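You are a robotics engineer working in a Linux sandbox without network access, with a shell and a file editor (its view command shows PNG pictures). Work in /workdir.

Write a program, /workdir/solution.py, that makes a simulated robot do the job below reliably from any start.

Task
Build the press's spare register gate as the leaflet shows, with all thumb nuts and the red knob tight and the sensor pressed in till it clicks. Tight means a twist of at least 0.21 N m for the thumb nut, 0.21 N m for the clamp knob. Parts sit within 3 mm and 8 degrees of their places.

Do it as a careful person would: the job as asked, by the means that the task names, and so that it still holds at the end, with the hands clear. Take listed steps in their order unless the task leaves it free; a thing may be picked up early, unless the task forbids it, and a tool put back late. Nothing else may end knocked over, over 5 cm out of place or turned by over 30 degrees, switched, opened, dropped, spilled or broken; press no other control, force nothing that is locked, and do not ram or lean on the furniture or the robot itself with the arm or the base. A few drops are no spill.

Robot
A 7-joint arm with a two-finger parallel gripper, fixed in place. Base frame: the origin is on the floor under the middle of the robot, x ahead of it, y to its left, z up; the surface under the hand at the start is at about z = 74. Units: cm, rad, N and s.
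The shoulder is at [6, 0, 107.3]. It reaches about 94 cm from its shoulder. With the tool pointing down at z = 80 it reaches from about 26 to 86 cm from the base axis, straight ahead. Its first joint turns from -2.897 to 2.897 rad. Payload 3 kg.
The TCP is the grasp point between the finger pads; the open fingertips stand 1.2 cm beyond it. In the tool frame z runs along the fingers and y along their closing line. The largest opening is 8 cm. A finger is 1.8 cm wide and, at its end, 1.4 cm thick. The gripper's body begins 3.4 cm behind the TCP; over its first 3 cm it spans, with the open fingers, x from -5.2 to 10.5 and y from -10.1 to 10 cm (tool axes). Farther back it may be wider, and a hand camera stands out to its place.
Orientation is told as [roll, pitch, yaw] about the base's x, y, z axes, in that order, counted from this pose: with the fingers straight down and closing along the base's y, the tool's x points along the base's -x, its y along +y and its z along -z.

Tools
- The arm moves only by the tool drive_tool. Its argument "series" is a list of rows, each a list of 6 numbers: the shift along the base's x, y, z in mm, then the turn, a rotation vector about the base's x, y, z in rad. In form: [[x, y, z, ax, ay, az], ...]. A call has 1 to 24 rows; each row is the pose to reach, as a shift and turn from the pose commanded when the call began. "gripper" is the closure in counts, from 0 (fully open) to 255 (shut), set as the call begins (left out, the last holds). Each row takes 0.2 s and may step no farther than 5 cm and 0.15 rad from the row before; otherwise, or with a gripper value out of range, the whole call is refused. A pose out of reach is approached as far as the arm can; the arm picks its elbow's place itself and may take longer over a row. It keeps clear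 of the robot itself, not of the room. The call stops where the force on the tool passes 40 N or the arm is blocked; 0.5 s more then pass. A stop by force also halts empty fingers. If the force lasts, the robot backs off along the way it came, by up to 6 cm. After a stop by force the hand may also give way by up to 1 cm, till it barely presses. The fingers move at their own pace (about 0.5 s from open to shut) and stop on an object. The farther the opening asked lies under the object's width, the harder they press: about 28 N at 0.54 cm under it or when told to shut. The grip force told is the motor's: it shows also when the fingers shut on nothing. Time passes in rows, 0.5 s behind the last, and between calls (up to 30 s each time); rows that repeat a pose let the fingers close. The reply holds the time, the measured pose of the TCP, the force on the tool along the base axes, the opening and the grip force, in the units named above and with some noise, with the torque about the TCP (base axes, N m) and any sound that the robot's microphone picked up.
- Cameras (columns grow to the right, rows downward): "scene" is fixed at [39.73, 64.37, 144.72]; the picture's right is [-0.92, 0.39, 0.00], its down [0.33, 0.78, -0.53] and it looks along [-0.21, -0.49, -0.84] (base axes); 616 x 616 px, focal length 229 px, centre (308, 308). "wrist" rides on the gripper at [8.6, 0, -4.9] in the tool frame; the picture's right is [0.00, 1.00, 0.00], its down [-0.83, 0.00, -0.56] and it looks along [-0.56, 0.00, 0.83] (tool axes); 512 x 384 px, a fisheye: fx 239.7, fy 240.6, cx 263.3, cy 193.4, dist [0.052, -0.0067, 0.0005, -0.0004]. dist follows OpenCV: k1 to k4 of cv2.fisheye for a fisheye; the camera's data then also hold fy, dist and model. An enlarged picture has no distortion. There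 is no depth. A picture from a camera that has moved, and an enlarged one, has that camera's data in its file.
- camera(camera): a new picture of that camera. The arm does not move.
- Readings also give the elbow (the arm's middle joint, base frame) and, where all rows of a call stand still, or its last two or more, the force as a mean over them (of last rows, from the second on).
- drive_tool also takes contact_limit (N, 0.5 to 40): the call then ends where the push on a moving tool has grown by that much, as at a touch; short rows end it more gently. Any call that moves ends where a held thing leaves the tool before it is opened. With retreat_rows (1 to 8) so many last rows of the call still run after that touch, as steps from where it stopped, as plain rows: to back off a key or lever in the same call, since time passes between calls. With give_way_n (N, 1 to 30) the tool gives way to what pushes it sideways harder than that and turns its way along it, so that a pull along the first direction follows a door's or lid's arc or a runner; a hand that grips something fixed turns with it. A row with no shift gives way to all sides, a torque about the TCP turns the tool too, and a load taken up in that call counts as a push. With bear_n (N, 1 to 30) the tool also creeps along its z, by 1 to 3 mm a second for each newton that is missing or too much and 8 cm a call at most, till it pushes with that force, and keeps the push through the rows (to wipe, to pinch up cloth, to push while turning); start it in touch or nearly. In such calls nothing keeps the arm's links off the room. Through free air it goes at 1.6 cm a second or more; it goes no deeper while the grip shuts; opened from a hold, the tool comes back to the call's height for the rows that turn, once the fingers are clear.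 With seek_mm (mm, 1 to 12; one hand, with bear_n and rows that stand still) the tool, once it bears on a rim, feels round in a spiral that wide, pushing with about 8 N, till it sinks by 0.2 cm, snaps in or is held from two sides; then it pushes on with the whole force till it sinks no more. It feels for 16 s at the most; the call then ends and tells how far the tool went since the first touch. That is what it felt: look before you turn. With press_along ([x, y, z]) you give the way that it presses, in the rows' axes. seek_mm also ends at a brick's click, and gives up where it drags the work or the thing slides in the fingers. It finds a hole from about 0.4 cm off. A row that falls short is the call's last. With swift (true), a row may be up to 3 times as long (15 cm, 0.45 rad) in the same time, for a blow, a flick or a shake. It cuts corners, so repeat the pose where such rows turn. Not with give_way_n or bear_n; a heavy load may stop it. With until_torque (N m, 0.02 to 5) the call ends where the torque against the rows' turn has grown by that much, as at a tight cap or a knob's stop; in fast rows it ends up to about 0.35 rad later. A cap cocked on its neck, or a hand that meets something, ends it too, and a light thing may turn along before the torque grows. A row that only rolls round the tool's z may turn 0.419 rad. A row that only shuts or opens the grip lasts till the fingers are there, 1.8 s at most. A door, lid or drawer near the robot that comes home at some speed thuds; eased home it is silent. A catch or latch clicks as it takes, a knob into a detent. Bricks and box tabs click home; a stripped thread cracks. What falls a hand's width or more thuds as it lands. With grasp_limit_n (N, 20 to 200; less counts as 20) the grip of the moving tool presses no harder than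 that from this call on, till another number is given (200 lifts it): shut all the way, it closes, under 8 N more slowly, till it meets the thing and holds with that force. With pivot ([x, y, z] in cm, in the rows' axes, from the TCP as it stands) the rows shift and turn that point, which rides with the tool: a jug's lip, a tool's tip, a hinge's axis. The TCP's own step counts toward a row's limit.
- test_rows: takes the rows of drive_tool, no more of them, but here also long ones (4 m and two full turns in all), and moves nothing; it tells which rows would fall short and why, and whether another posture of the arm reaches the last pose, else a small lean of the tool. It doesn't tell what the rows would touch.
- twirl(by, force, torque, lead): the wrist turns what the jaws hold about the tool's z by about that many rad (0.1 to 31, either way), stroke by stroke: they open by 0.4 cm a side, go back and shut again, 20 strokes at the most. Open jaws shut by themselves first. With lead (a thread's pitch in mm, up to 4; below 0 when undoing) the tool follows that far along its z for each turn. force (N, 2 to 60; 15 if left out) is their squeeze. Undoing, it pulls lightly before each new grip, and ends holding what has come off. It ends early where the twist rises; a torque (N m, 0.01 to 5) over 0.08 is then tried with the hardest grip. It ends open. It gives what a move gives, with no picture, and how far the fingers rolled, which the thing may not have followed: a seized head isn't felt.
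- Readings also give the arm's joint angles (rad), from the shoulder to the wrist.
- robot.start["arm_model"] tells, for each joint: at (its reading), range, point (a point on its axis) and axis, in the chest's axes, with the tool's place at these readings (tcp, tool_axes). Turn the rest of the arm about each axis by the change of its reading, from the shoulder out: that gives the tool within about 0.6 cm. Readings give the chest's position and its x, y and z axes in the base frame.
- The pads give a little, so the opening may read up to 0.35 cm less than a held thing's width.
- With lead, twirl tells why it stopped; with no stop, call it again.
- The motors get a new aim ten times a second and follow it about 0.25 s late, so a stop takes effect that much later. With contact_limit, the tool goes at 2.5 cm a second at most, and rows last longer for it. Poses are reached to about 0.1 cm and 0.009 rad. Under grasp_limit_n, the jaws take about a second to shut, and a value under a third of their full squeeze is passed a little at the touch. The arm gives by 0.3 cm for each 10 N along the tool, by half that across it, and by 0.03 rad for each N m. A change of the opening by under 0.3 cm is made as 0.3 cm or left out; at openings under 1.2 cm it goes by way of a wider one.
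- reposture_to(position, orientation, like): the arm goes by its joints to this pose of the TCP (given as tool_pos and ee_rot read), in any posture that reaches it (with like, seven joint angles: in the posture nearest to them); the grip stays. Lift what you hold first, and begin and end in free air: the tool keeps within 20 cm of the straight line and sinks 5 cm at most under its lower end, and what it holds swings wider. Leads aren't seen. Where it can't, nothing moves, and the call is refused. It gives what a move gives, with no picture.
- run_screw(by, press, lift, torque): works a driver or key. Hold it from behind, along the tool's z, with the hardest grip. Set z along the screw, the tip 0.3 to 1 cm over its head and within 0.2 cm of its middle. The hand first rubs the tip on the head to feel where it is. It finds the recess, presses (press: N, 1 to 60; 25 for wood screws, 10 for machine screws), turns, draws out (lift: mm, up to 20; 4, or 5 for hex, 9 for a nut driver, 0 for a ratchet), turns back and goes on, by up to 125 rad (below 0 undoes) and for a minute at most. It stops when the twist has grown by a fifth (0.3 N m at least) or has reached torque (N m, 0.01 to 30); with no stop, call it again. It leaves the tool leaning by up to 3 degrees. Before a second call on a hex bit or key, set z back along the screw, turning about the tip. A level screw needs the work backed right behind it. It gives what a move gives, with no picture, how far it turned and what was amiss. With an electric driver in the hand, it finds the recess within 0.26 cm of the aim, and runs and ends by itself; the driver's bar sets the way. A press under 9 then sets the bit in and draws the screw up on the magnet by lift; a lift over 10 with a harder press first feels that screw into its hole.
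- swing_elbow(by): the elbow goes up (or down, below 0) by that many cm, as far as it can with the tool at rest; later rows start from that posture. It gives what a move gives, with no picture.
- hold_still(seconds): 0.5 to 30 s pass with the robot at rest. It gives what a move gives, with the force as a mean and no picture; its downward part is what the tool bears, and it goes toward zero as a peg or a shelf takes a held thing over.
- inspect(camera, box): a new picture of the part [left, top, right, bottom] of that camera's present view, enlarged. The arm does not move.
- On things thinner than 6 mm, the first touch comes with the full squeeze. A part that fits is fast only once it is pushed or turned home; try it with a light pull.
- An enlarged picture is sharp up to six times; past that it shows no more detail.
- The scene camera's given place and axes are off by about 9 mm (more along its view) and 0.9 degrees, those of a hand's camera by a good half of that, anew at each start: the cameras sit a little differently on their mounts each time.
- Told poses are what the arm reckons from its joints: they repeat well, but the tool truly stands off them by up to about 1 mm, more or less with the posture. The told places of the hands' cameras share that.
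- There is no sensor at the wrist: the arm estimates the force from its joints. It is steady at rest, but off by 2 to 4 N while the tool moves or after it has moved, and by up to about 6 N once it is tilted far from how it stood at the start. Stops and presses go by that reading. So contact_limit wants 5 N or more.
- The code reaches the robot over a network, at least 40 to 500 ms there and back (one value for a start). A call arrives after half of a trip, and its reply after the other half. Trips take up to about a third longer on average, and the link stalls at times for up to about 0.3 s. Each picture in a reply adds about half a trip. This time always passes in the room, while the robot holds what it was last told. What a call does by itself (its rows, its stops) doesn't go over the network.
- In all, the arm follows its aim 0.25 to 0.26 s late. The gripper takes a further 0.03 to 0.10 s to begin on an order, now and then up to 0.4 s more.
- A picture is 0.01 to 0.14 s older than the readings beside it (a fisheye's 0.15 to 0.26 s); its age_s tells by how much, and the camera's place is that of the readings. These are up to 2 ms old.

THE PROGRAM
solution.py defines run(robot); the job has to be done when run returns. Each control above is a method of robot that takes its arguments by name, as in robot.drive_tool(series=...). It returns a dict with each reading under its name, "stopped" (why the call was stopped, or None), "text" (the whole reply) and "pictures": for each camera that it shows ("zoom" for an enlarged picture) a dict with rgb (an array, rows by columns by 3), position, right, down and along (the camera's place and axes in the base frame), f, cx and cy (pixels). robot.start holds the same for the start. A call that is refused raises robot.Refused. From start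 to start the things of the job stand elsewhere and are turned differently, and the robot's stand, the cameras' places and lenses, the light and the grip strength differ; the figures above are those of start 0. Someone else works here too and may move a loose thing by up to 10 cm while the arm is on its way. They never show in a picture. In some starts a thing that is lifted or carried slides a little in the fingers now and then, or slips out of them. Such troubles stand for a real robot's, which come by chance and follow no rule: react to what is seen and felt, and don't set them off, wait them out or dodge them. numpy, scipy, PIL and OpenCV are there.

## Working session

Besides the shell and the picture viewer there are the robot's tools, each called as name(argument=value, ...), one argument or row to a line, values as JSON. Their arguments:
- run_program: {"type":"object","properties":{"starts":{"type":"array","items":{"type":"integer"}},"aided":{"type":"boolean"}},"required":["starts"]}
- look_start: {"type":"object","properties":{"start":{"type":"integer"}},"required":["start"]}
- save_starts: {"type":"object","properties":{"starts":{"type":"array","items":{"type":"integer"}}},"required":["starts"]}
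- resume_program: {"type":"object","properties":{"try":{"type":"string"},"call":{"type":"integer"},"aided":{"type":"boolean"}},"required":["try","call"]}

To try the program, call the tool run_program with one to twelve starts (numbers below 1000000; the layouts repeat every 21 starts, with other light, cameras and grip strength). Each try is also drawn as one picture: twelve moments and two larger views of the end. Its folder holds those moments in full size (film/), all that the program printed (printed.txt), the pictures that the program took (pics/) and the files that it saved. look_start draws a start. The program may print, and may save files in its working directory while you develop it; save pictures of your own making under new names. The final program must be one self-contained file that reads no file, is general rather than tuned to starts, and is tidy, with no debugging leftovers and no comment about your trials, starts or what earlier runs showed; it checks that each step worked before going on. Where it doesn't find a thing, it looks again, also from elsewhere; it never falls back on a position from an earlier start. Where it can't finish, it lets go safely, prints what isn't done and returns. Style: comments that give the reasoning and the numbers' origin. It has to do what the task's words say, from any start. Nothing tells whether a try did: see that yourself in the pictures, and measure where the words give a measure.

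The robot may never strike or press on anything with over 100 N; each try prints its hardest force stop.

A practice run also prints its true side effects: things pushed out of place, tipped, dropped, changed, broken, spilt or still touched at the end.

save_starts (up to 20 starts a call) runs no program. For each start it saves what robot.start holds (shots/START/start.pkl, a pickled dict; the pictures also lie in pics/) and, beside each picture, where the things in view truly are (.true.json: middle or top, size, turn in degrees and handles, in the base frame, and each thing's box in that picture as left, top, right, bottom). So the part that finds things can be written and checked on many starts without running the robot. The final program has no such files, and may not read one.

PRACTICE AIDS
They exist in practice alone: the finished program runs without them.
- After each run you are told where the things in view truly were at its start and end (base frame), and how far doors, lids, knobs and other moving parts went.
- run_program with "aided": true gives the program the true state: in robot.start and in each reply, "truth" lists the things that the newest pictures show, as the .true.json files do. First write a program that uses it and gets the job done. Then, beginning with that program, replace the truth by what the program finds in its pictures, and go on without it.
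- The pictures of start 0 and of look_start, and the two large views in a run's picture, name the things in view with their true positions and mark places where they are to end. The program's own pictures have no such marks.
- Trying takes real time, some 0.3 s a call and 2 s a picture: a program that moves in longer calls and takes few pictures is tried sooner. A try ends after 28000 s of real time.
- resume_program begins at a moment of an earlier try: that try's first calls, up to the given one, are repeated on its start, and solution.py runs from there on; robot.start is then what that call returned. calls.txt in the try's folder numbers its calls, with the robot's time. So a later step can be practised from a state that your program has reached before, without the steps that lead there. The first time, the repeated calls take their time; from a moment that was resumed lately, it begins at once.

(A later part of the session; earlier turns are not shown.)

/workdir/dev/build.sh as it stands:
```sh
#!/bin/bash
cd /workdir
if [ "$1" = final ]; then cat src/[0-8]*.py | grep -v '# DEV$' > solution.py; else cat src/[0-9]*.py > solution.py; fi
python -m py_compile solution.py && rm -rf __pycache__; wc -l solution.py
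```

```bash
cd /workdir && cat src/55_grasp.py src/60_survey.py
```

```text
# ---------------------------------------------------------------- choosing a grasp
# Where the pads may take each part: the point between them, the part's axis along which they
# close (3: between x and y), the width there, and a price for holding it badly.  A price of POOR or more only serves
# to move the part to a better spot.
POOR = 2.0
HOLDS = {
    BAR: [((x, 0, 1.0), 1, 2.8, price) for x, price in ((0, 0), (1, 0.4), (-1, 0.4), (2, 1.2), (-2, 1.2), (4, POOR),
                                                        (-4, POOR), (7, 3), (-7, 3))] + [((0, 0, 0.7), 2, 1.4, POOR)],
    FINGER: [((0, 0, 2.8), 1, 0.8, 0), ((0, 0, 3.3), 1, 0.8, 0.3), ((0, 0, 2.8), 0, 2.0, 0.4),
             ((0, 0, 2), 0, 2.0, POOR), ((0, 0, 2), 2, 4.0, POOR)],
    NUT: [((0, 0, 1.0), 1, 2.8, 0), ((0, 0, 0.8), 2, 1.6, POOR)],
    BLOCK: [((0, 0, 2.75), 1, 1.68, 0), ((0, 0, 3.05), 1, 1.68, 0.3), ((0, 0, 1.7), 1, 1.68, POOR),
            ((0, 0, 2.25), 2, 4.5, POOR), ((0, 0, 2.75), 3, 2.3, 2.5), ((0, 0, 4.1), 1, 0.6, 3), ((0, 0, 4.1), 3, 0.6, 3)],
    SPRING: [((0, 0, 1.1), 1, 1.6, 0), ((0, 0, 1.5), 1, 1.6, 0.3), ((0, 0, 1), 2, 2.0, POOR)],
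    BRIDGE: [((0, 2, 0.6), 1, 6.4, 0), ((0, 2.3, 0.6), 0, 2.7, 1.0)] + [((x, 0, 0.6), 1, 2.4, POOR) for x in (-2.6, 2.6)],
    SENSOR: [((0, 0, 4.4), 1, 2.2, 0), ((0, 0, 2.78), 2, 5.55, POOR)] + [((0, 0, z), 1, 1.08, POOR) for z in (1.8, 1.0)],
    PAD: [((x, 0, 1.3), 1, 1.8, 0.3 * abs(x)) for x in (0, 1.5, -1.5)] + [((0, 0, 1.3), 0, 5.0, 0.6), ((0, 0, 1.1), 2, 2.2, POOR)],
    GUIDE: [((x, 0, 1.0), 1, 2.4, 0.3 * abs(x)) for x in (0, 1.5, -1.5, 2.9, -2.9)]
    + [((0, 0, 0.7), 2, 1.4, POOR), ((0, 0, 0.7), 0, 7.6, POOR)],
    KNOB: [((0, 0, 1.0), 1, 3.2, 0), ((0, 0, 0.8), 2, 1.6, POOR)]}
HOLDS[DRIVE] = HOLDS[PINCH] = [((0, 0, z), 1, 2.4, 0.3 * abs(z)) for z in (0, 1.2, -1.2, 2.5, -2.5)]
MARGINS = (0.1, 0.2, 0.4, 0.8)          # room beside the hand ...
CRAMPED = np.array([1.5, 0.7, 0.2, 0])  # ... and the price of having no more
PLAY = 0.4                              # between each pad and the part on the way down
RELEASE = 0.2                           # and when they let go of it
# Makeshifts for a tight spot: less play, the hand set off to one side (cm), and their prices.
SQUEEZES = [(PLAY, 0, 0), (0.2, 0, 0.7)] + [(play, side * by, price) for side in SIDES for play, by, price
                                            in ((PLAY, 0.35, 0.7), (0.2, 0.35, 1.4), (PLAY, 0.65, 1.5))]
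HOVER = 10                              # the height from which the hand comes down on a part
# The hand can pitch by 45 degrees one way and 30 the other before it meets the bench.  A fallen part
# is therefore stood up 15 degrees short, and settles by itself: a block tips over only from 25.
TIP = np.pi / 12
DETOUR = 3.5                            # the price from which it pays to set a part down and take it anew
PAD_POINTS = np.array([(x, 0, z) for x in np.linspace(-0.9, 0.9, 19) for z in np.linspace(-0.7, 1.2, 20)])

# The tool's pose in the part's frame, and where the part is set down on its way (None: in its seat).
Plan = collections.namedtuple("Plan", "price thing width play grasp stage")


@functools.cache
def symmetries(kind):
    spins = [turn(z=a) for a in np.linspace(0, 2 * np.pi, kind.spins or 24, endpoint=False)]
    if kind in (BLOCK, SENSOR, NUT, KNOB):
        return np.array(spins)
    middle = shift(z=kind.shape.middle[2])
    return np.array(spins + [s @ middle @ turn(y=np.pi) @ inv(middle) for s in spins])


@functools.cache
def grasps(kind):
    """(price, width, the tool's pose in the part's frame), with the hand pitched every 15 degrees."""
    out = []
    # How far the point lies beyond the TCP, and the price of that.  The drive roller goes so deep between
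    # the tables that only the last of the fingers fits beside it; a shallow grip helps to turn a low part over.
    depths = [(0.75, 0)] if kind is DRIVE else [(0.5, 0), (0.85, POOR)]
    for (point, axis, width, price), (depth, extra) in itertools.product(HOLDS[kind], depths):
        closing = (turn(z=np.pi / 2), np.eye(4), turn(x=np.pi / 2), turn(z=np.pi / 4))[axis]
        for way, pitch in itertools.product((0, np.pi) if kind.spins == 1 or axis == 2 else (0,), np.arange(-11, 13) * np.pi / 12):
            out.append((max(price, extra) + extra / 4, width, shift(*point) @ closing @ turn(y=pitch) @ turn(z=way) @ DOWN @ shift(z=-depth)))
    return out


def lean_price(tools):
    """The hand may lean by up to 0.9 rad, though less on the camera's side, and little across the jaws."""
    lean = np.arccos(np.clip(-tools[:, 2, 2], -1, 1))
    across = np.abs(tools[:, 2, 1])
    return np.where((lean < 0.9) & (across < 0.55), 1.5 * lean ** 2 + across, np.inf)


def bite(kind, width, grasp):
    """How widely (cm, rms) the pads touch the part."""
    gap = kind.shape.distance(apply(grasp, PAD_POINTS + (0, width / 2, 0)))
    pts = PAD_POINTS[gap < min(gap.min(), 0.1) + 0.02]
    return norm(pts.std(0)) if len(pts) > 5 else 0.0


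class Planner:
    def __init__(self, arm, scene, thing):
        self.arm, self.scene, self.thing, self.kind = arm, scene, thing, thing.kind
        self.reliefs = {}

    def gaps(self, pose, tools, opening):
        spot = tuple(np.round(apply(pose, self.kind.shape.middle)))
        if spot not in self.reliefs:
            self.reliefs[spot] = Relief(self.scene, np.array(spot), 0.1, MARGINS, [self.thing])
        return self.reliefs[spot].gaps(tools, hand_points(round(opening, 1)))

    def reach_price(self, tools):
        slack = np.minimum(*self.arm.slack(np.vstack([tools, shift(z=HOVER) @ tools])).reshape(2, -1))
        return np.where(slack > 0.1, 2 * np.maximum(0.4 - slack, 0), np.inf)

    def leaning(self, pose, grasp):
        return lean_price(pose @ symmetries(self.kind) @ grasp).min()

    def options(self, pose, grasp, near):
        """The turns of the part into itself that leave the hand upright enough, and their prices."""
        turns = symmetries(self.kind)
        price = lean_price(pose @ turns @ grasp)
        turns, price = turns[price < np.inf], price[price < np.inf]
        # Of equally good ones, the one that needs least turning of the hand.
        return turns, price + 0.03 * np.abs([polar(T)[3] - polar(near)[3] for T in pose @ turns @ grasp])

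    def pick(self, pose, width, grasp, aside):
        """The price of taking the part at that pose, the pads' play, and the grasp, turned and raised as need be.

        With `aside` the pads may also take it off their middle.
        """
        turns, base = self.options(pose, grasp, self.arm.tool)
        best = np.inf, None, None
        if not len(turns):
            return best
        upright = pose @ turns @ grasp
        base = base + self.reach_price(upright)
        for miss in self.scene.misses:
            base += [1.5 * (norm(between(miss, T) * (1, 1, 1, 3, 3, 3)) < 1) for T in upright]
        for play, by, extra in SQUEEZES:
            if base.min() + extra < best[0] and (aside or not by) and width + 2 * play <= 8:
                tools = upright @ shift(x=by)
                gaps = np.minimum(*(self.gaps(pose, T, width + 2 * play) for T in (tools, tools @ shift(z=-2))))
                lift = np.maximum(0.2 - gaps, 0)
                price = base + extra + CRAMPED[:, None] + 2 * lift
                margin, k = np.unravel_index(price.argmin(), price.shape)
                held = inv(pose) @ shift(z=lift[margin, k]) @ tools[k]
                hold = bite(self.kind, width, held)
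                price = price[margin, k] + 8 * max(0.38 - hold, 0)
                if hold > 0.2 and price < best[0]:
                    best = price, play, held
        return best

    def place(self, goal, width, grasp, near, tips=(0,)):
        """The price of setting the part down at the goal, and its pose against the goal as it is let go."""
        best, skin = (np.inf, None), self.kind.shape.skin(1.0)
        for tip in tips:
            turns, price = self.options(goal, grasp @ turn(y=tip), near)
            if len(turns):
                tools = goal @ turns @ grasp @ turn(y=tip)
                tools[:, 2, 3] += [apply(goal, skin)[:, 2].min() - apply(T @ inv(grasp), skin)[:, 2].min() for T in tools]
                gaps = self.gaps(goal, tools, width + 2 * RELEASE)
                price += np.where(gaps > 0.05, CRAMPED[:, None] + 4 * np.maximum(0.2 - gaps, 0), np.inf).min(0)
                price += self.reach_price(tools) + 6 * abs(tip)
                if price.min() < best[0]:
                    best = price.min(), inv(goal) @ tools[price.argmin()] @ inv(grasp)
        return best

    def arc(self, goal, width, grasp):
        """The longest clockwise stroke of the hand round a stud: its price, the nut's turn at its start, its length."""
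        if grasp[2, 2] > -0.997:        # a leaning hand cannot roll about the stud
            return np.inf, None, 0
        step = 0.1
        turns = np.array([turn(z=a) for a in np.arange(3.5, -1.95, -step) - polar(goal @ grasp)[3]])
        tools = goal @ turns @ grasp
        free = (self.gaps(goal, tools, width + 2 * PLAY) > 0.12) & (self.reach_price(tools) < np.inf)
        best = np.inf, None, 0
        for cramped, row in zip(CRAMPED[1:], free[1:]):
            for clear, run in itertools.groupby(range(len(row)), row.__getitem__):
                run = list(run)
                n = min(len(run) - 1, 30)
                if clear and n > 6 and cramped + 1 / (n * step) < best[0]:
                    best = cramped + 1 / (n * step), turns[run[(len(run) - n) // 2]], n * step
        return best

    def carry(self, start, goal, final=True):
        """The cheapest way to bring the part from one pose to the other with one grasp, or None."""
        screwed, tips = final and self.kind in SCREWED, (0,) if final else (0, TIP, -TIP)
        options = [(price + self.leaning(start, G) + min(self.leaning(goal, G @ turn(y=a)) for a in tips), price, width, G)
                   for price, width, G in grasps(self.kind) if (price < POOR or not final) and not (screwed and G[2, 2] > -0.99)]
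        best, limit = None, 9.0 if final else 11.0
        for least, price, width, grasp in sorted(options, key=lambda o: o[0]):
            if least >= limit:
                break
            taking, play, grasp = self.pick(start, width, grasp, not final)
            price += taking
            if price < limit:
                price += (self.arc(goal, width, grasp) if screwed else self.place(goal, width, grasp, start @ grasp, tips))[0]
            if price < limit:
                best, limit = Plan(price, self.thing, width, play, grasp, None if final else goal), price
        return best

    def effort(self):
        """The least price of lifting the part from where it lies."""
        best = np.inf
        for price, width, grasp in sorted(grasps(self.kind), key=lambda g: g[0] + self.leaning(self.thing.pose, g[2])):
            if price + self.leaning(self.thing.pose, grasp) < best:
                best = min(best, price + self.pick(self.thing.pose, width, grasp, True)[0])
        return best

    def stages(self):
        """For each way the part can lie, the roomiest spot on the bench within easy reach."""
        scene, shape = self.scene, self.kind.shape
        spots = apply(scene.base.pose, [(x, y, 0) for x in range(-26, 32, 2) for y in range(-44, 45, 2)])
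        spots = spots[[scene.inland(p) > shape.size / 2 + 4 for p in spots]]
        awkward = (0.5 * np.maximum(np.abs(norm(spots[:, :2] - SHOULDER[:2], axis=1) - 50) - 8, 0)
                   + 0.04 * norm(spots - self.thing.middle, axis=1))
        margins = np.array([1.5, 3, 4.5, 6, 8])
        relief = Relief(scene, scene.base.middle, 0.5, margins, [self.thing])
        found = []
        for rest in self.kind.bench_rests:
            for yaw in self.kind.yaws(rest, 0.8 * shape.size):
                lying = turn(z=yaw_of(scene.base.pose) + yaw) @ rest
                poses = np.array([shift(*p) @ lying for p in spots])
                room = ((relief.gaps(poses, shape.skin(1.5)) > -0.2) * margins[:, None]).max(0)
                if room.any():
                    found.append(poses[np.where(room > 0, room - awkward, -np.inf).argmax()])
        return found

    def cheapest(self, start, stages):
        plans = [self.carry(start, stage, False) for stage in stages]
        return min(filter(None, plans), key=lambda plan: plan.price, default=None)

    def detour(self, goal):
        """The first move of the shortest way to the goal over up to three stages, or None."""
        stages = self.stages()
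        ends = [stage for stage in stages if (plan := self.carry(stage, goal)) and plan.price < DETOUR]
        for _ in range(3):
            if plan := self.cheapest(self.thing.pose, ends):
                return plan
            stages = [stage for stage in stages if not any(stage is end for end in ends)]
            ends = [stage for stage in stages if any(self.carry(stage, end, False) for end in ends)]
        return None


# ---------------------------------------------------------------- getting about and looking round
# Turn against the base, pitch and distance of the views that calibrate the camera: turns of over a
# quarter circle show its sideways error, and the pitches its error in height.
CALIBRATION_VIEWS = ((-1.2, 0.1, 30), (0, 0.55, 29), (1.3, 0.1, 30), (2.6, 0.25, 29), (1.3, 0.45, 29), (0, 0, 32))
# Spots in the gate's frame whose pictures, each 40 cm wide, cover the bench within the arm's reach.
SURVEY_SPOTS = ((-4, 36), (14, 24), (14, -8), (18, -38), (-8, -42), (-12, -18), (-12, 10))


def view_pose(point, distance, yaw, pitch):
    """The tool's pose that has the point in the middle of the picture."""
    return shift(*point) @ turn(z=yaw) @ turn(y=pitch) @ DOWN @ shift(*-apply(CAMERA, (0, 0, distance)))


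class Surveyor:
    def __init__(self, robot):
        self.arm = Arm(robot)
        self.scene = None
        self.held = None                # the thing in the hand,
        self.grip = None                # its pose in the tool's frame,
        self.width = None               # and the opening on it
        self.spot = None                # where the hand was last at work

    def carried_points(self):
        pts = hand_points(round(self.arm.opening, 1))
        return pts if self.held is None else np.vstack([pts, apply(self.grip, self.held.shape.skin(0.6))])

    def route(self, corners):
        """Poses through these polar ones, three to a row, lifted 1.5 cm clear of all that is in the way.

        They also keep 5 cm over the bench, higher than any part that someone may have moved.
        """
        path = [unpolar(corners[0])]
        for a, b in zip(corners, corners[1:]):
            # Rows of at most 4 cm and 0.13 rad.
            rows = max(norm((b - a)[:3] * (max(a[1], b[1]), 1, 1)) / 4, (abs(b[0] + b[3] - a[0] - a[3]) + norm((b - a)[4:])) / 0.13)
            path += [unpolar(v) for v in np.linspace(a, b, 3 * int(rows) + 4)[1:]]
        path = np.array(path)
        if self.scene is not None:
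            relief = Relief(self.scene, self.scene.base.middle, 0.5, (1.5,), [self.held])
            relief.widened[0] = np.maximum(relief.widened[0], self.scene.bench + 3.5)
            need = path[:, 2, 3] + 1.5 - relief.gaps(path, self.carried_points())[0]
            need = np.maximum(path[:, 2, 3], maximum_filter1d(need, 5))
            path[:, 2, 3] = np.minimum(np.maximum.accumulate(need), np.maximum.accumulate(need[::-1])[::-1])
        return path[::3]

    def way(self, goal):
        """The rows to the goal: straight up, over whatever is in the way, and straight down."""
        arm = self.arm
        a, b = polar(arm.aim), polar(goal)
        path = self.route([a, b])
        if arm.slack(path).min() < 0.1:
            # Only from 45 to 62 cm off the shoulder can the hand take every turn and lean.
            easy = [np.r_[v[0], np.clip(v[1], 45, 62), v[2:]] for v in (a, b)]
            path = max(path, self.route([a, *easy, b]), key=lambda p: np.minimum(arm.slack(p) - 0.1, 0).sum())
        poses = [arm.aim]
        for k, corner in enumerate(list(path) + [goal]):
            if norm(between(poses[-1], corner)) > 0.05:
                if 0 < k < len(path):
                    poses += line(poses[-1], corner, 4.5, 0.14)
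                else:           # at either end the arm gets a row to catch up, so that it cuts no corner
                    poses += [poses[-1]] * (k > 0) + line(poses[-1], corner, 2.5) + [corner]
        return poses[1:] + [goal, goal]

    def travel(self, goal):
        arm = self.arm
        there = arm.follow(self.way(goal))
        if abs(arm.joints[4]) > 1.9 and (arm.joints[5] < 0 or not there) and not arm.stopped:
            note("unwind", np.array(arm.joints))  # DEV
            arm.unwind()
            arm.follow(self.way(goal))
        self.track()
        if abs(arm.joints[4]) > 1.6 or arm.joints[5] < 0: note("joints", np.array(arm.joints), polar(goal))  # DEV
        if norm(between(arm.tool, goal)) > 0.5:
            raise Trouble(f"the arm did not get where it should: {arm.stopped or 'out of reach'}")

    def track(self):
        if self.held is not None:
            self.held.pose = self.arm.tool @ self.grip

    def look_at(self, point, distance, radius, turns=(0, 0.8, -0.8, 1.6)):
        """A picture of that point from as steeply above as the arm can reach."""
        bearing = np.arctan2(point[1], point[0] - SHOULDER[0])
        options = [(0.3 * abs(a) - pitch, view_pose(point, distance, bearing + a, pitch))
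                   for a in turns for pitch in (0.45, 0.25, 0.05, -0.15, -0.35)]
        poses = np.array([pose for _, pose in sorted(options, key=lambda o: o[0])])
        good = self.arm.slack(poses) > 0.2
        if self.scene is not None:
            good &= Relief(self.scene, point, 0.5, (2.5,)).gaps(poses, self.carried_points())[0] > 2.5
        if not good.any():
            return None
        self.travel(poses[good.argmax()])
        return self.arm.picture(point, radius)

    def find_base(self):
        """Finds the base in the first picture, else in a sweep from side to side, and calibrates on it."""
        arm = self.arm
        for bearing in (None, 0, 0.6, 1.2, -0.6, -1.2):
            if bearing is None:
                pic = arm.develop(arm.robot.start["pictures"]["wrist"])
            else:
                self.travel(unpolar((bearing, 42, BENCH + 38, 0, 0, 0.2)))
                pic = arm.develop(arm.robot.camera(camera="wrist")["pictures"]["wrist"])
            found = spot_base(pic)
            if not found or found[0][1] < 0.45:
                continue
            base, pics = found[0][0], []
            for yaw, pitch, distance in CALIBRATION_VIEWS:
                middle = apply(base, (0, 0, 3))
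                pose = view_pose(middle, distance, yaw_of(base) + yaw, pitch)
                if arm.slack(pose[None])[0] > 0.1:
                    self.travel(pose)
                    pics.append(arm.picture(middle, 0.52 * distance))
            mount, base, misfit = calibrate(pics, base)
            note("calibrated", mount[:3, 3], base[:3, 3], misfit, len(pics))  # DEV
            if len(pics) >= 4 and misfit < 1.2:
                arm.mount, self.scene = mount, Scene(base, pics)
                return pics
        raise Trouble("the gate's base was not found")

    def survey(self, pics=()):
        """Looks over the whole bench."""
        scene = self.scene
        pics = list(pics) + [self.look_at(apply(scene.base.pose, (*spot, 0)), 37, 18.5) for spot in SURVEY_SPOTS]
        corners = apply(scene.base.pose, [(x, y, 0) for x in (-28, 36) for y in (-60, 54)])[:, :2]
        view = TopView([p for p in pics if p], corners.min(0), corners.max(0), scene.bench + 1)
        if scene.outline is None:
            scene.map_bench(view)
        scene.update(view)

    def look_round(self, point):
        """Looks at what lies within 15 cm of a point, from two sides because the towers hide much."""
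        point = np.array([*point[:2], self.scene.bench])
        pics = [self.look_at(point, 34, 18, turns) for turns in ((0, -0.8), (1.6, 0.8))]
        if any(pics):
            self.scene.update(TopView([p for p in pics if p], point[:2] - 16, point[:2] + 16, point[2] + 1))

    def search(self):
        """Looks ever more widely for as long as any part is missing."""
        scene = self.scene
        if scene.missing(*COUNTS):
            self.survey()
        if scene.missing(*COUNTS):
            scene.ghosts = []
        for spot in ((0, 8), (0, -8)) + SURVEY_SPOTS:
            if scene.missing(*COUNTS):
                self.look_round(apply(scene.base.pose, (*spot, 0)))
```

```bash
cd /workdir && cat src/65_handle.py src/70_job.py
```

```text
# ---------------------------------------------------------------- handling a part
def displacement(shape, A, B):
    """How far any point of the shape moves from one pose to the other."""
    return norm(apply(A, shape.skin(2.0)) - apply(B, shape.skin(2.0)), axis=1).max()


class Handler(Surveyor):
    def measure(self, thing, grasp):
        """Measures a part from two heights on the way down to it; tells whether it lies where it was known to."""
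        arm, scene, known = self.arm, self.scene, thing.pose
        blockers = scene.blockers(thing)
        far = arm.picture(thing.middle, thing.shape.size / 2 + 3)
        thing.pose, merit = scene.locate(thing.kind, known, [far], 1.0, blockers, 0.1)
        note("far", merit, between(known, thing.pose))  # DEV
        if merit > 0.4:
            if displacement(thing.shape, known, thing.pose) > 0.5:
                return False
            arm.glide(shift(z=2) @ thing.pose @ grasp @ shift(z=-2), 2.0, rest=2)
            near = arm.picture(thing.middle, thing.shape.size / 2 + 1)
            windows = (0.25, 0.15, 0.08, 0.08)
            sigma = np.array([0.3, 0.3, 0.05, 0.005, 0.005, 0.05])
            thing.pose = fit(thing.shape, thing.pose, [far, near], sigma, windows, blockers)[0]
            merit = fit(thing.shape, thing.pose, [near], 0.03 * FLAT, windows[2:], blockers)[1]
            note("near", merit, between(known, thing.pose), "low", apply(thing.pose, thing.shape.skin(0.5))[:, 2].min() - scene.bench, truly(thing))  # DEV
            show("take", [far, near], [thing])  # DEV
        if merit < 0.4:
            show("gone", [far], [thing])  # DEV
            scene.things.remove(thing)
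            scene.ghosts.append(Thing(thing.kind, known))
            raise Trouble(f"the {thing.kind.name} is not where it was")
        return True

    def take(self, plan):
        """Grips the part and lifts it; returns False if it has moved so far that it needs a new plan."""
        arm, thing, grasp = self.arm, plan.thing, plan.grasp
        self.spot, arm.sounds = thing.middle, []
        self.scene.misses.append(thing.pose @ grasp)        # till it has worked
        self.travel(shift(z=HOVER) @ thing.pose @ grasp)
        arm.set_opening(plan.width + 2 * plan.play)
        if not self.measure(thing, grasp):
            self.scene.misses.pop()
            return False
        tool = thing.pose @ grasp
        arm.follow(line(arm.aim, tool @ shift(z=-2), 0.5) + line(tool @ shift(z=-2), tool, 0.4), contact_limit=7)
        note("down", arm.stopped, between(tool, arm.tool), arm.force)  # DEV
        there = norm(between(tool, arm.tool)[:3]) < 0.3
        if there:
            arm.set_opening(0)
        note("shut", arm.opening, plan.width, arm.force, arm.squeeze)  # DEV
        if not there or not -0.45 < arm.opening - plan.width < 0.25:
            arm.set_opening(max(plan.width + 2 * plan.play, arm.opening))
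            raise Trouble(f"the fingers did not get hold of the {thing.kind.name}")
        self.scene.misses.pop()
        # The jaws centre and square the part; the rest of its pose in the hand is as measured.
        off = inv(arm.tool) @ tool
        self.held, self.width = thing, arm.opening
        self.grip = shift(off[0, 3], 0, off[2, 3]) @ turn(y=rotvec(off)[1]) @ inv(grasp)
        arm.rise(3, 0.8, rest=1)
        self.check_grip()
        return True

    def holding(self):
        return self.held is not None and self.arm.opening > self.width - 0.3

    def check_grip(self):
        """Measures how the part lies in the hand; returns the picture."""
        arm, thing = self.arm, self.held
        self.track()
        if not self.holding():
            raise Trouble(f"the {thing.kind.name} slipped out of the hand")
        pic = arm.picture(thing.middle, min(thing.shape.size / 2 + 1.5, 7))
        # Between the pads a part can only slide, and that mostly downward, or swing about the closing line.
        axes, closing = np.eye(4), arm.tool[:3, 1]
        level = unit(np.cross(closing, (0, 0, 1)))
        axes[:3, :3] = np.c_[level, closing, np.cross(level, closing)]
        pose, support = refit(thing.shape, thing.pose, [pic], np.array([0.07, 0.03, 0.1, 0.005, 0.03, 0.005]),
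                              (0.25, 0, 1.2, 0, 0.4, 0), self.scene.blockers(thing), axes)
        was, thing.pose = thing.pose, pose  # DEV
        note("in hand", support, apply(inv(axes), thing.middle - apply(was, thing.shape.middle)), between(was, pose)[3:] @ closing, arm.opening, truly(thing))  # DEV
        show("hand", [pic], [thing])  # DEV
        if support < 0.4:
            raise Trouble(f"the {thing.kind.name} cannot be made out in the hand")
        self.grip = inv(arm.tool) @ pose
        self.track()
        return pic

    def let_go(self, rise):
        self.arm.set_opening(self.width + 0.1 + 2 * RELEASE)
        self.held = None
        self.arm.rise(rise, rest=2)

    def set_down(self, stage):
        """Sets the part down gently at the stage; tells whether the hand had room for that."""
        arm, thing = self.arm, self.held
        for _ in range(3):
            grip = self.grip
            price, spin = Planner(arm, self.scene, thing).place(stage, self.width, inv(grip), arm.tool, (0, TIP, -TIP))
            if price == np.inf:
                return False
            self.travel(shift(z=2) @ stage @ spin @ inv(grip))
            self.check_grip()
            if displacement(thing.shape, grip, self.grip) < 0.3:
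                break
        self.touch_down(stage @ spin @ inv(self.grip))
        thing.pose = stage
        return True

    def touch_down(self, tool):
        self.arm.glide(shift(z=-0.1) @ tool, 0.3, contact_limit=6)
        self.track()
        note("set down", self.arm.stopped, between(tool, self.arm.tool))  # DEV
        self.let_go(5)

    def put_away(self):
        """Sets what the hand holds on a free spot of the bench, as it best can."""
        arm, thing = self.arm, self.held
        planner = Planner(arm, self.scene, thing)
        stages = sorted(planner.stages(),
                        key=lambda stage: planner.place(stage, self.width, inv(self.grip), arm.tool)[0])
        if not stages:
            raise Trouble(f"there is no room to set the {thing.kind.name} down")
        try:
            self.check_grip()
            if self.set_down(stages[0]):
                return
        except Trouble:
            if not self.holding():
                raise
        # Its pose in the hand is unknown or awkward: the hand keeps its lean and goes down till it touches.
        low = apply(arm.tool, self.carried_points())[:, 2].min()
        tool = shift(*(apply(stages[0], thing.shape.middle) - thing.middle)[:2], self.scene.bench - low) @ arm.tool
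        self.travel(shift(z=3) @ tool)
        self.touch_down(shift(z=-1) @ tool)

    def lower(self, goal, gap):
        """Lowers the part to within `gap` of the goal, feeling for the way in where it meets a rim."""
        arm, thing = self.arm, self.held

        def home():
            self.track()
            return thing.middle[2] - apply(goal, thing.shape.middle)[2] < gap

        tool = goal @ inv(self.grip)
        for first in (True, False):
            arm.glide(shift(*(arm.aim - tool)[:2, 3], -0.1) @ tool, 0.25, contact_limit=6)
            note("lowered", arm.stopped is None, between(tool, arm.tool), arm.force)  # DEV
            if not home():
                self.check_grip()           # it may have slid, and so be lower than it seems
            if first and not home():
                arm.drive([arm.aim] * 2, bear_n=7, seek_mm=3, press_along=[0, 0, -1])
                note("sought", (arm.stopped or "")[:20], between(tool, arm.tool), arm.force)  # DEV
            if home():
                return True
        return False


# ---------------------------------------------------------------- the job
LEAD = 0.125 / (2 * np.pi)      # cm per rad, measured on the studs
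TWIST = 0.35                    # N m: the 0.21 asked for, and the error of the arm's reading
# How far over its seat a part is let go: nuts where they meet the thread, the sensor on its catch.
WAITING = {NUT: 0.85, KNOB: 0.85, SENSOR: 0.3}
ATTEMPTS = 8                    # for each step


class Job(Handler):
    def __init__(self, robot):
        super().__init__(robot)
        self.built = {}                 # seat's name: the thing in it
        self.done = set()               # the seats whose parts are also made fast, where they need to be

    def carrier(self, seat):
        return self.scene.base if seat.on is None else self.built[seat.on]

    def goal(self, seat):
        return self.carrier(seat).pose @ seat.pose

    def note_seated(self, seat, thing):
        thing.seated, self.built[seat.name] = True, thing

    def forget(self, seat):
        self.scene.things.remove(self.built.pop(seat.name))
        self.done.discard(seat.name)

    def sits(self, seat, thing, pics, home=False):
        """Measures the thing in these pictures, and tells whether they show it in that seat, or right `home`."""
        goal, blockers = self.goal(seat), self.scene.blockers(thing)
        pose, support = refit(thing.shape, thing.pose, pics, np.array([0.1, 0.1, 0.07, 0.02, 0.02, 0.02]),
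                              (0.25, 0.25, 1.3, 0, 0, 0), blockers)
        x, y, z = apply(pose, thing.shape.middle) - apply(goal, thing.shape.middle)
        colour = self.scene.colour_match(thing.kind, pose, pics, blockers)
        note("sits", seat.name, support, colour, np.array([x, y, z]), between(goal, pose)[3:], truly(Thing(thing.kind, pose)))  # DEV
        show("sits", pics, [Thing(thing.kind, pose)])  # DEV
        high = 0.25 + (0 if home else WAITING.get(seat.kind, 0))
        # The task allows 3 mm and 8 degrees.
        if support < 0.5 or colour < 0.2 or np.hypot(x, y) > 0.3 or not -0.3 < z < high or norm(between(goal, pose)[3:5]) > 0.14:
            return False
        thing.pose = pose
        return True

    def confirm(self, seat, thing, pics, home=False):
        """Like sits, but in doubt it looks again, from in front of the gate and from behind it."""
        if pics and self.sits(seat, thing, pics, home):
            return True
        point = apply(self.goal(seat), thing.shape.middle)
        ahead = yaw_of(self.scene.base.pose) - np.arctan2(point[1], point[0] - SHOULDER[0])
        pics = [self.look_at(point, 20, thing.shape.size / 2 + 3, wrap(ahead + way + np.array([0, 0.5, -0.5, 1, -1])))
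                for way in (0, np.pi)]
        return any(pics) and self.sits(seat, thing, [pic for pic in pics if pic], home)

    def insert(self, seat):
        """Brings the part in the hand over its seat, lowers it in and lets go."""
        arm, scene, thing, carrier = self.arm, self.scene, self.held, self.carrier(seat)
        self.spot = self.goal(seat)[:3, 3]
        for _ in range(4):
            planner, grip = Planner(arm, scene, thing), self.grip
            if seat.kind in SCREWED:
                price, spin, stroke = planner.arc(self.goal(seat), self.width, inv(grip))
            else:
                price, spin = planner.place(self.goal(seat), self.width, inv(grip), arm.tool)
            if price == np.inf:
                raise Trouble(f"the {thing.kind.name} lies badly in the hand")
            self.travel(shift(z=seat.entry + 1.0) @ self.goal(seat) @ spin @ inv(grip))
            pics = [self.check_grip()]
            if displacement(thing.shape, grip, self.grip) > 0.3:
                continue
            # The seat is measured from where the part was, so that the camera's errors cancel.
            pics.append(arm.picture())
            seen, support = fit(carrier.shape, carrier.pose, pics, np.array([0.1, 0.1, 0.05, 0.002, 0.002, 0.004]),
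                                (0.25, 0.15, 0.08, 0.08), scene.blockers(carrier))
            goal = seen @ seat.pose @ spin
            note("carrier", support, goal[:3, 3] - (self.goal(seat) @ spin)[:3, 3], between(carrier.pose, seen)[3:])  # DEV
            show("hover", pics, [thing, Thing(carrier.kind, seen)])  # DEV
            arm.glide(shift(z=seat.entry + 0.25) @ goal @ inv(self.grip), 0.3, rest=2)
            if self.lower(shift(z=WAITING.get(seat.kind, 0)) @ goal, 0.2):
                break
        else:
            raise Trouble(f"the {thing.kind.name} does not go in")
        if seat.kind in SCREWED:            # a first stroke under a light push starts it on the thread
            arm.drive(arm.rolls(stroke), bear_n=6)
        self.let_go(0 if seat.kind in SCREWED else 3)
        thing.pose = shift(z=WAITING.get(seat.kind, 0)) @ goal @ inv(spin)
        if not self.confirm(seat, thing, [arm.picture(thing.middle, min(thing.shape.size / 2 + 2, 9))]):
            scene.things.remove(thing)
            raise Trouble(f"the {thing.kind.name} is not in its seat")
        self.note_seated(seat, thing)

    def tighten(self, seat):
        """Runs the nut down stroke by stroke, in the arc that the towers leave free, until it is tight.

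        The pads slip round a nut at 0.35 to 0.55 N m, by the grip's strength: more than is asked for,
        and less than harms the thread.  So a nut at which the twist has risen gets some whole strokes more.
        """
        arm, thing, goal = self.arm, self.built[seat.name], self.goal(seat)
        (_, _, z), _, width, _ = HOLDS[thing.kind][0]
        grasp = shift(z=z + 0.55) @ DOWN
        price, spin, stroke = Planner(arm, self.scene, thing).arc(goal, width, grasp)
        if price == np.inf:
            raise Trouble(f"there is no room to turn the {seat.name}")
        start, height = goal @ spin @ grasp, max(thing.pose[2, 3] - goal[2, 3], 0)
        if norm((arm.tool - shift(z=height) @ start)[:3, 3]) > 0.6:
            arm.set_opening(width + 2 * PLAY)
            self.travel(shift(z=height) @ start)
        stops, turned, unseen = 0, 0, 0
        while turned < 90:                  # twice the thread's length
            back = polar(arm.aim)[3] - polar(start)[3]
            arm.follow(arm.rolls(back) + [shift(z=height) @ start], gripper=counts(width + 2 * PLAY))
            if stops == 5 or unseen > 10:
                thing.pose, unseen = shift(z=height) @ goal, 0
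                if not self.sits(seat, thing, [arm.picture(thing.middle, 3)]):
                    self.forget(seat)
                    raise Trouble(f"the {seat.name} is not on its stud")
                height = max(thing.pose[2, 3] - goal[2, 3], 0)
            if stops == 5:
                break
            before = arm.tool
            if stops >= 3:
                arm.drive(arm.rolls(min(stroke, 1.2)), gripper=255, until_torque=2 * TWIST)
            elif turned > 10 and height > 0.7:          # it has not taken the thread yet
                arm.set_opening(0)
                arm.drive(arm.rolls(stroke), bear_n=6)
            else:
                arm.drive(arm.rolls(stroke), gripper=255, until_torque=TWIST)
            rolled = abs(between(before, arm.tool)[5])
            if arm.stopped or stops: note("  stroke", rolled, (arm.stopped or "")[-75:-40], arm.force, arm.torque[2], arm.opening, height)  # DEV
            if stops >= 3 or (arm.stopped and height < 0.3 and arm.opening > width - 0.45):
                stops += 1
            height, turned, unseen = max(height - LEAD * rolled, 0), turned + max(rolled, 0.5), unseen + max(rolled, 2 * bool(arm.stopped))
            start = shift(*0.3 * (arm.tool - start)[:2, 3]) @ start        # the stud pulls the hand to its axis
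        arm.set_opening(width + 2 * PLAY)
        note("  tight", stops, height, turned, stroke)  # DEV
        arm.rise(3)
        if stops < 5 or height > 0.25:
            raise Trouble(f"the {seat.name} does not come tight")

    def press(self, seat):
        """Pushes the sensor home with the shut fingertips, a little harder each time until it clicks."""
        arm, thing, goal = self.arm, self.built[seat.name], self.goal(seat)
        grasp = shift(z=thing.shape.high[2] + 1.2) @ DOWN
        price, spin = Planner(arm, self.scene, thing).place(goal, 0, grasp, arm.tool)
        if price == np.inf:
            raise Trouble("the hand cannot get over the sensor")
        tool = goal @ spin @ grasp
        arm.set_opening(0)
        self.travel(shift(z=0.8) @ tool)
        for push in (14, 23, 31):           # no push fit takes over 30 N
            touched = not arm.glide(shift(z=-1.3) @ tool, 0.08, contact_limit=push)
            note("pressed", push, between(tool, arm.tool), arm.force, arm.sounds)  # DEV
            arm.glide(shift(z=0.8) @ tool, 1.0, rest=1)
            if not touched or any("snap" in sound or "click" in sound for sound in arm.sounds):
                break
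        arm.glide(shift(z=3) @ tool, 1.0, rest=2)
        thing.pose = goal
        if not (touched and self.confirm(seat, thing, [arm.picture(thing.middle, 4)], True)):
            self.forget(seat)
            raise Trouble("the sensor did not go home")

    def choose(self, seat):
        """The next move toward that seat."""
        arm, scene, goal = self.arm, self.scene, self.goal(seat)
        planners = [Planner(arm, scene, thing) for thing in scene.loose([seat.kind])]
        plan = min(filter(None, (p.carry(p.thing.pose, goal) for p in planners)), key=lambda p: p.price, default=None)
        if plan is None or plan.price > DETOUR:
            plan = next(filter(None, (p.detour(goal) for p in planners)), plan)
        # First of all, parts are moved that lie on the base, or that this step would shut in.
        later = copy.copy(scene)
        later.things = scene.things + [Thing(seat.kind, goal)]
        for thing in scene.loose():
            if not (plan and plan.thing is thing) and norm((thing.middle - goal[:3, 3])[:2]) < 12 + seat.kind.shape.size / 2:
                planner, effort = Planner(arm, scene, thing), Planner(arm, later, thing).effort()
                if scene.on_base(thing) or (effort > DETOUR and effort > planner.effort() + 1):
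                    if away := planner.cheapest(thing.pose, planner.stages()):
                        return away
        if plan is None:
            raise Trouble(f"no way was found to take a {seat.kind.name}")
        return plan

    def install(self, seat):
        for _ in range(8):
            if seat.name in self.built:
                break
            plan = self.choose(seat)
            note("plan", plan.thing.kind.name, plan.price, plan.thing.middle, "pitch", np.degrees(np.arccos(-(plan.thing.pose @ plan.grasp)[2, 2])), plan.stage is not None and plan.stage[:3, 3])  # DEV
            if not self.take(plan):
                continue
            if plan.stage is None:
                self.insert(seat)
            elif not self.set_down(plan.stage):
                self.put_away()
        if seat.name not in self.built:
            raise Trouble(f"no {seat.kind.name} came to lie so that it could be put in")
        if seat.kind in SCREWED:
            self.tighten(seat)
        if seat.kind is SENSOR:
            self.press(seat)
        self.done.add(seat.name)

    def free_hand(self):
        """Leaves the hand empty and out of touch."""
        self.track()
        if self.held is not None and not self.holding():
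            self.spot = self.held.middle
            self.scene.things.remove(self.held)
            self.held = None
        self.arm.rise(4, contact_limit=15)
        if self.held is not None:
            thing = self.held
            self.put_away()
            self.spot = thing.middle

    def recover(self, seat):
        """After a mishap: frees the hand and finds out where things are now, looking ever more widely."""
        scene = self.scene
        self.free_hand()
        self.arm.set_opening(8)
        if self.spot is not None:
            if seat.name not in self.built and scene.missing(seat.kind) and norm((self.spot - self.goal(seat)[:3, 3])[:2]) < 3:
                thing = Thing(seat.kind, self.goal(seat))
                if self.confirm(seat, thing, []):       # it fell into its seat
                    scene.things.append(thing)
                    self.note_seated(seat, thing)
            self.look_round(self.spot)
        self.search()

    def persist(self, seat):
        for attempt in range(ATTEMPTS):
            try:
                if attempt:
                    self.recover(seat)
                return self.install(seat)
            except Trouble as trouble:
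                print(f"{seat.name}: {trouble}")
        raise Trouble(f"the {seat.name} failed {ATTEMPTS} times")

    def review(self):
        """Looks the gate over; tells whether the parts that nothing shuts in are all still in their seats."""
        middle = apply(self.scene.base.pose, (0, 0, 6))
        self.arm.set_opening(8)
        pics = [self.look_at(middle, 30, 16, turns) for turns in ((0, -0.8), (1.6, 0.8), (3.0, 2.4))]
        for seat in SEATS:
            if seat.kind in (FINGER, NUT, SENSOR, PAD, KNOB):
                if not self.confirm(seat, self.built[seat.name], [pic for pic in pics if pic], True):
                    print(f"{seat.name}: it is no longer in its seat")
                    self.spot = self.goal(seat)[:3, 3]
                    self.forget(seat)
        return len(self.done) == len(SEATS)

    def build(self):
        self.survey(self.find_base())
        self.search()
        for _ in range(2):
            for seat in SEATS:
                if seat.name not in self.done:
                    checkpoint(self, seat.name)  # DEV
                    self.persist(seat)
            checkpoint(self, "review")  # DEV
            if self.review():
                break

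    def withdraw(self):
        """Puts down whatever the hand still holds, and leaves it well over the gate."""
        arm = self.arm
        try:
            self.free_hand()
        except Trouble as trouble:
            print(trouble)
            if self.held is not None:       # the nearest support is the safest
                self.touch_down(shift(z=self.scene.bench - arm.aim[2, 3]) @ arm.aim)
        arm.rise(max(BENCH + 30 - arm.tool[2, 3], 1), 2.5)


def run(robot):
    job = Job(robot)
    job = resumed(job)  # DEV
    try:
        job.build()
    except Trouble as trouble:
        print(f"Stopped: {trouble}.")
    job.withdraw()
    left = [seat.name for seat in SEATS if seat.name not in job.done]
    print(f"Not done: {', '.join(left)}." if left else "The gate is built.")
```

```bash
cd /workdir && cat src/90_dev.py dev/st.py dev/sub.py dev/t28.py dev/t23.py
```

```text
# ---- development only
import copyreg, io, os, pickle, time, glob
from PIL import Image
np.set_printoptions(suppress=True, linewidth=220, precision=3)
KINDS = {k.name: k for k in list(globals().values()) if isinstance(k, Kind)}
STATE = dict(calls=0, time=0.0, shown=0, t0=time.time())


_print = print


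def note(*a):
    with open("log.txt", "a") as f:
        _print(f"[{STATE['calls']} {STATE['time']:.0f}s]", *[round(float(x), 3) if isinstance(x, (float, np.floating)) else x for x in a], file=f)


def print(*a, **k):
    _print(*a, **k); note("PRINT", *a)


def truly(thing):
    ts = [t for t in STATE.get("truth") or [] if t["name"] == thing.kind.name]
    if not ts: return ""
    t = min(ts, key=lambda t: norm(t["centre"] - thing.middle))
    return f"T{np.round(t['centre'] - thing.middle, 2)} {t.get('tilt')}"


def show(name, pics, things):
    ims = []
    for p in pics:
        im = p.rgb.copy()
        for t in things:
            P, _ = t.shape.outline(apply(inv(t.pose), p.eye), 4 / p.scale(t.middle))
            W = apply(t.pose, P)
            u = p.project(W[apply(inv(p.pose), W)[:, 2] > 1])
            u = np.round(u[p.inside(u)]).astype(int)
            im[u[:, 1], u[:, 0]] = (255, 0, 255)
        ims.append(im)
    Image.fromarray(np.hstack(ims)).save(f"v{STATE['calls']:03d}_{name}.jpg", quality=92)


class Counting:
    def __init__(self, robot):
        self.inner, self.start, self.Refused = robot, robot.start, robot.Refused

    def __getattr__(self, name):
        def call(**k):
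            r = getattr(self.inner, name)(**k)
            STATE["calls"] += 1
            if r.get("truth"): STATE["truth"] = r["truth"]["things"] if isinstance(r["truth"], dict) else r["truth"]
            for l in r.get("text", "").splitlines():
                if l.startswith("heard"): print(STATE["calls"], l)
            if r.get("stopped") and "as was asked" not in r["stopped"] and "amount asked" not in r["stopped"] and "it sank" not in r["stopped"]: note("STOP", r["stopped"])
            STATE["time"] = r.get("time", STATE["time"])
            return r
        return call


class Saver(pickle.Pickler):
    def persistent_id(self, o):
        if isinstance(o, Kind): return ("kind", o.name)
        if isinstance(o, Shape): return ("shape", next(k.name for k in KINDS.values() if k.shape is o))
        if isinstance(o, Counting): return ("robot", "")
        if isinstance(o, type) and o.__name__ in ("Thing", "Scene", "Arm", "Job", "Plan", "Seat"): return ("class", o.__name__)


def checkpoint(job, name):
    note("=====", name, f"real {time.time() - STATE['t0']:.0f}s")
    with open(f"state{STATE['calls']:03d}.pkl", "wb") as f:
        Saver(f).dump((STATE["calls"], job))


_Job = Job


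def load_job(path, robot):
    class Loader(pickle.Unpickler):
        def persistent_load(self, pid):
            return {"kind": lambda n: KINDS[n], "shape": lambda n: KINDS[n].shape, "robot": lambda n: robot,
                    "class": lambda n: globals()[n]}[pid[0]](pid[1])
    STATE["calls"], job = Loader(open(path, "rb")).load()
    job.arm.__dict__.setdefault("joints", [0]*7); job.__dict__.setdefault("done", set(job.built)); job.__dict__.setdefault("spot", None); job.arm.__dict__.setdefault("sounds", []); job.scene.__dict__.setdefault("misses", [])
    return job


def resumed(job):
    return job


_run = run


def run(robot):
    global resumed, Job
    robot = Counting(robot)
    if "arm_model" not in robot.start or robot.start.get("time", 0) > 0:
        job = load_job(open("/workdir/dev/resume.txt").read().strip(), robot)
        Job = lambda r: job
        job.find_base = lambda: None
        real_survey = job.survey
        def first(pics=()):
            del job.survey, job.find_base
        job.survey = first
    try:
        _run(robot)
    except SystemExit:
        note("exit")
    except Exception:
        import traceback; print(traceback.format_exc()[-900:])
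    print(f"real {time.time() - STATE['t0']:.0f}s")
    Job = _Job
exec(open('/workdir/dev/dv.py').read())
_s=open('/workdir/src/90_dev.py').read()
exec(_s[:_s.index('def resumed')])

print=_print
def note(*a): pass
def show(*a): pass
def plot(S,c,r=22):
    R=Relief(S,np.array(c),2*r/400,(0,)); h=R.widened[0]-S.bench
    return np.ascontiguousarray(cv2.applyColorMap(np.clip(np.sqrt(np.maximum(h,0)/14)*255,0,255).astype(np.uint8),cv2.COLORMAP_TURBO)[::-1,::-1,::-1])
def zooms(run):
    calls=[int(l.split()[0]) for l in open(f'runs/{run}/calls.txt') if l.split()[-1]=='inspect']
    return dict(zip(calls,sorted(glob.glob(f'runs/{run}/pics/*_zoom.png'),key=lambda f:int(f.split('/')[-1][:-9]))))
SEAT={s.name:s for s in SEATS}
class Run:
    """Zoom pictures of a run with the camera placed as the program does."""
    def __init__(self,run):
        self.run=run; self.Z=zooms(run); self.states={int(f[-7:-4].lstrip('e')) if len(f.split('state')[1])==7 else int(f.split('state')[1][:-4]):f for f in glob.glob(f'runs/{run}/state*.pkl')}
        k=next(k for k in sorted(self.states) if k in self.Z); j=load_job(self.states[k],None)
        self.bias=(j.arm.tool@CAMERA)[:3,3]-load(self.Z[k])['position']; self.mount=j.arm.mount
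    def job(self,call): return load_job(self.states[max(k for k in self.states if k<=call)],None)
    def pic(self,call,opening=8.0):
        d=load(self.Z[call]); T=shift(*self.bias)@told_of(d); p=Picture(d,T,self.mount); p.tool=T@inv(CAMERA); p.hand=[(hand_shape(opening),p.tool)]; return p
def sub(f,a,b):
    f='/workdir/src/'+f if '/' not in f else f
    import glob
    f=glob.glob(f+'*')[0]
    s=open(f).read(); assert s.count(a)==1,(f,a,s.count(a)); open(f,'w').write(s.replace(a,b))
# dropped parts: random rests and places, dry plan
exec(open('/workdir/dev/st.py').read())
rng=np.random.default_rng(int(sys.argv[1])); kinds=[KINDS[k] for k in sys.argv[2].split(',')]; N=int(sys.argv[3])
files=[f for r in sys.argv[4:] for f in glob.glob(f'runs/{r}/state*.pkl')]
lean=lambda T:int(round(np.degrees(np.arccos(-T[2,2]))))
n=0
while n<N:
    f=files[rng.integers(len(files))]; j=load_job(f,None); S=j.scene
    seat=next((s for s in SEATS if s.name not in j.built),None)
    if seat is None or seat.kind not in kinds: continue
    loose=S.loose([seat.kind]); th=loose[0]
    for t in loose[1:]: S.things.remove(t)
    for _ in range(200):
        a=rng.uniform() if rng.uniform()<.5 else 0
        p=th.middle*(1-a)+a*j.goal(seat)[:3,3]+rng.normal(0,3,3); r=rng.integers(len(th.kind.bench_rests))
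        pose=shift(*p[:2],S.bench)@turn(z=rng.uniform(0,6.3))@th.kind.bench_rests[r]
        pts=apply(pose,th.shape.skin(.5))
        if S.inland(p)>2 and all(t.shape.distance(apply(inv(t.pose),pts)).min()>0.05 for t in S.things if t is not th): break
    else: continue
    th.pose=pose; n+=1; t0=time.time(); where=apply(inv(S.base.pose),th.middle)[:2].round(1); out=''
    near=min((t.shape.distance(apply(inv(t.pose),pts)).min(),t.kind.name) for t in S.things if t is not th)
    for k in range(7):
        try: p=j.choose(seat)
        except Trouble: out+='NONE'; break
        out+=('' if p.thing is th else p.thing.kind.name)+f'{p.price:.1f}/{lean(p.thing.pose@p.grasp)}/w{p.width} '
        if p.stage is None: break
        p.thing.pose=p.stage
    else: out+='LOOP'
    print(f.split('/')[1][4:],seat.name,'rest',r,where,f'{near[0]:.1f} {near[1]}:',out,round(time.time()-t0),flush=True)
exec(open('/workdir/dev/st.py').read())
def dry(path):
    j=load_job(path,None); S=j.scene; out=f'{path.split("/")[1]} n{len(S.things)} c{len(S.clutter)}: '; t=time.time()
    lean=lambda T:int(round(np.degrees(np.arccos(-T[2,2]))))
    for seat in SEATS:
        if seat.name in j.built: continue
        for k in range(5):
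            try: p=j.choose(seat)
            except Trouble: 
                out+=f'{seat.kind.name.split()[-1]} NONE; '
                if not S.loose([seat.kind]): S.things.append(Thing(seat.kind,np.eye(4)))
                p=Plan(0,S.loose([seat.kind])[0],0,0,None,None); break
            if p.price>2 or p.stage is not None: out+=f'{p.thing.kind.name.split()[-1]} {p.price:.1f}/{lean(p.thing.pose@p.grasp)}/w{p.width}'+('t' if p.play<.3 else '')+('->S ' if p.stage is not None else '; ')
            if p.stage is None: break
            p.thing.pose=p.stage
        th=p.thing; th.pose=j.goal(seat); th.seated=True; j.built[seat.name]=th
        if seat.kind in SCREWED: out+=f'arc{Planner(j.arm,S,th).arc(th.pose,HOLDS[th.kind][0][2],shift(z=1.55)@DOWN)[2]:.1f} '
    print(out,round(time.time()-t),flush=True)
if __name__=='__main__':
    for r in sys.argv[1:]: dry(sorted(glob.glob(f'runs/{r}/state*.pkl'))[0])
```

```bash
cd /workdir && dev/build.sh && cp -r src dev/src_028
```

```text
2018 solution.py
```

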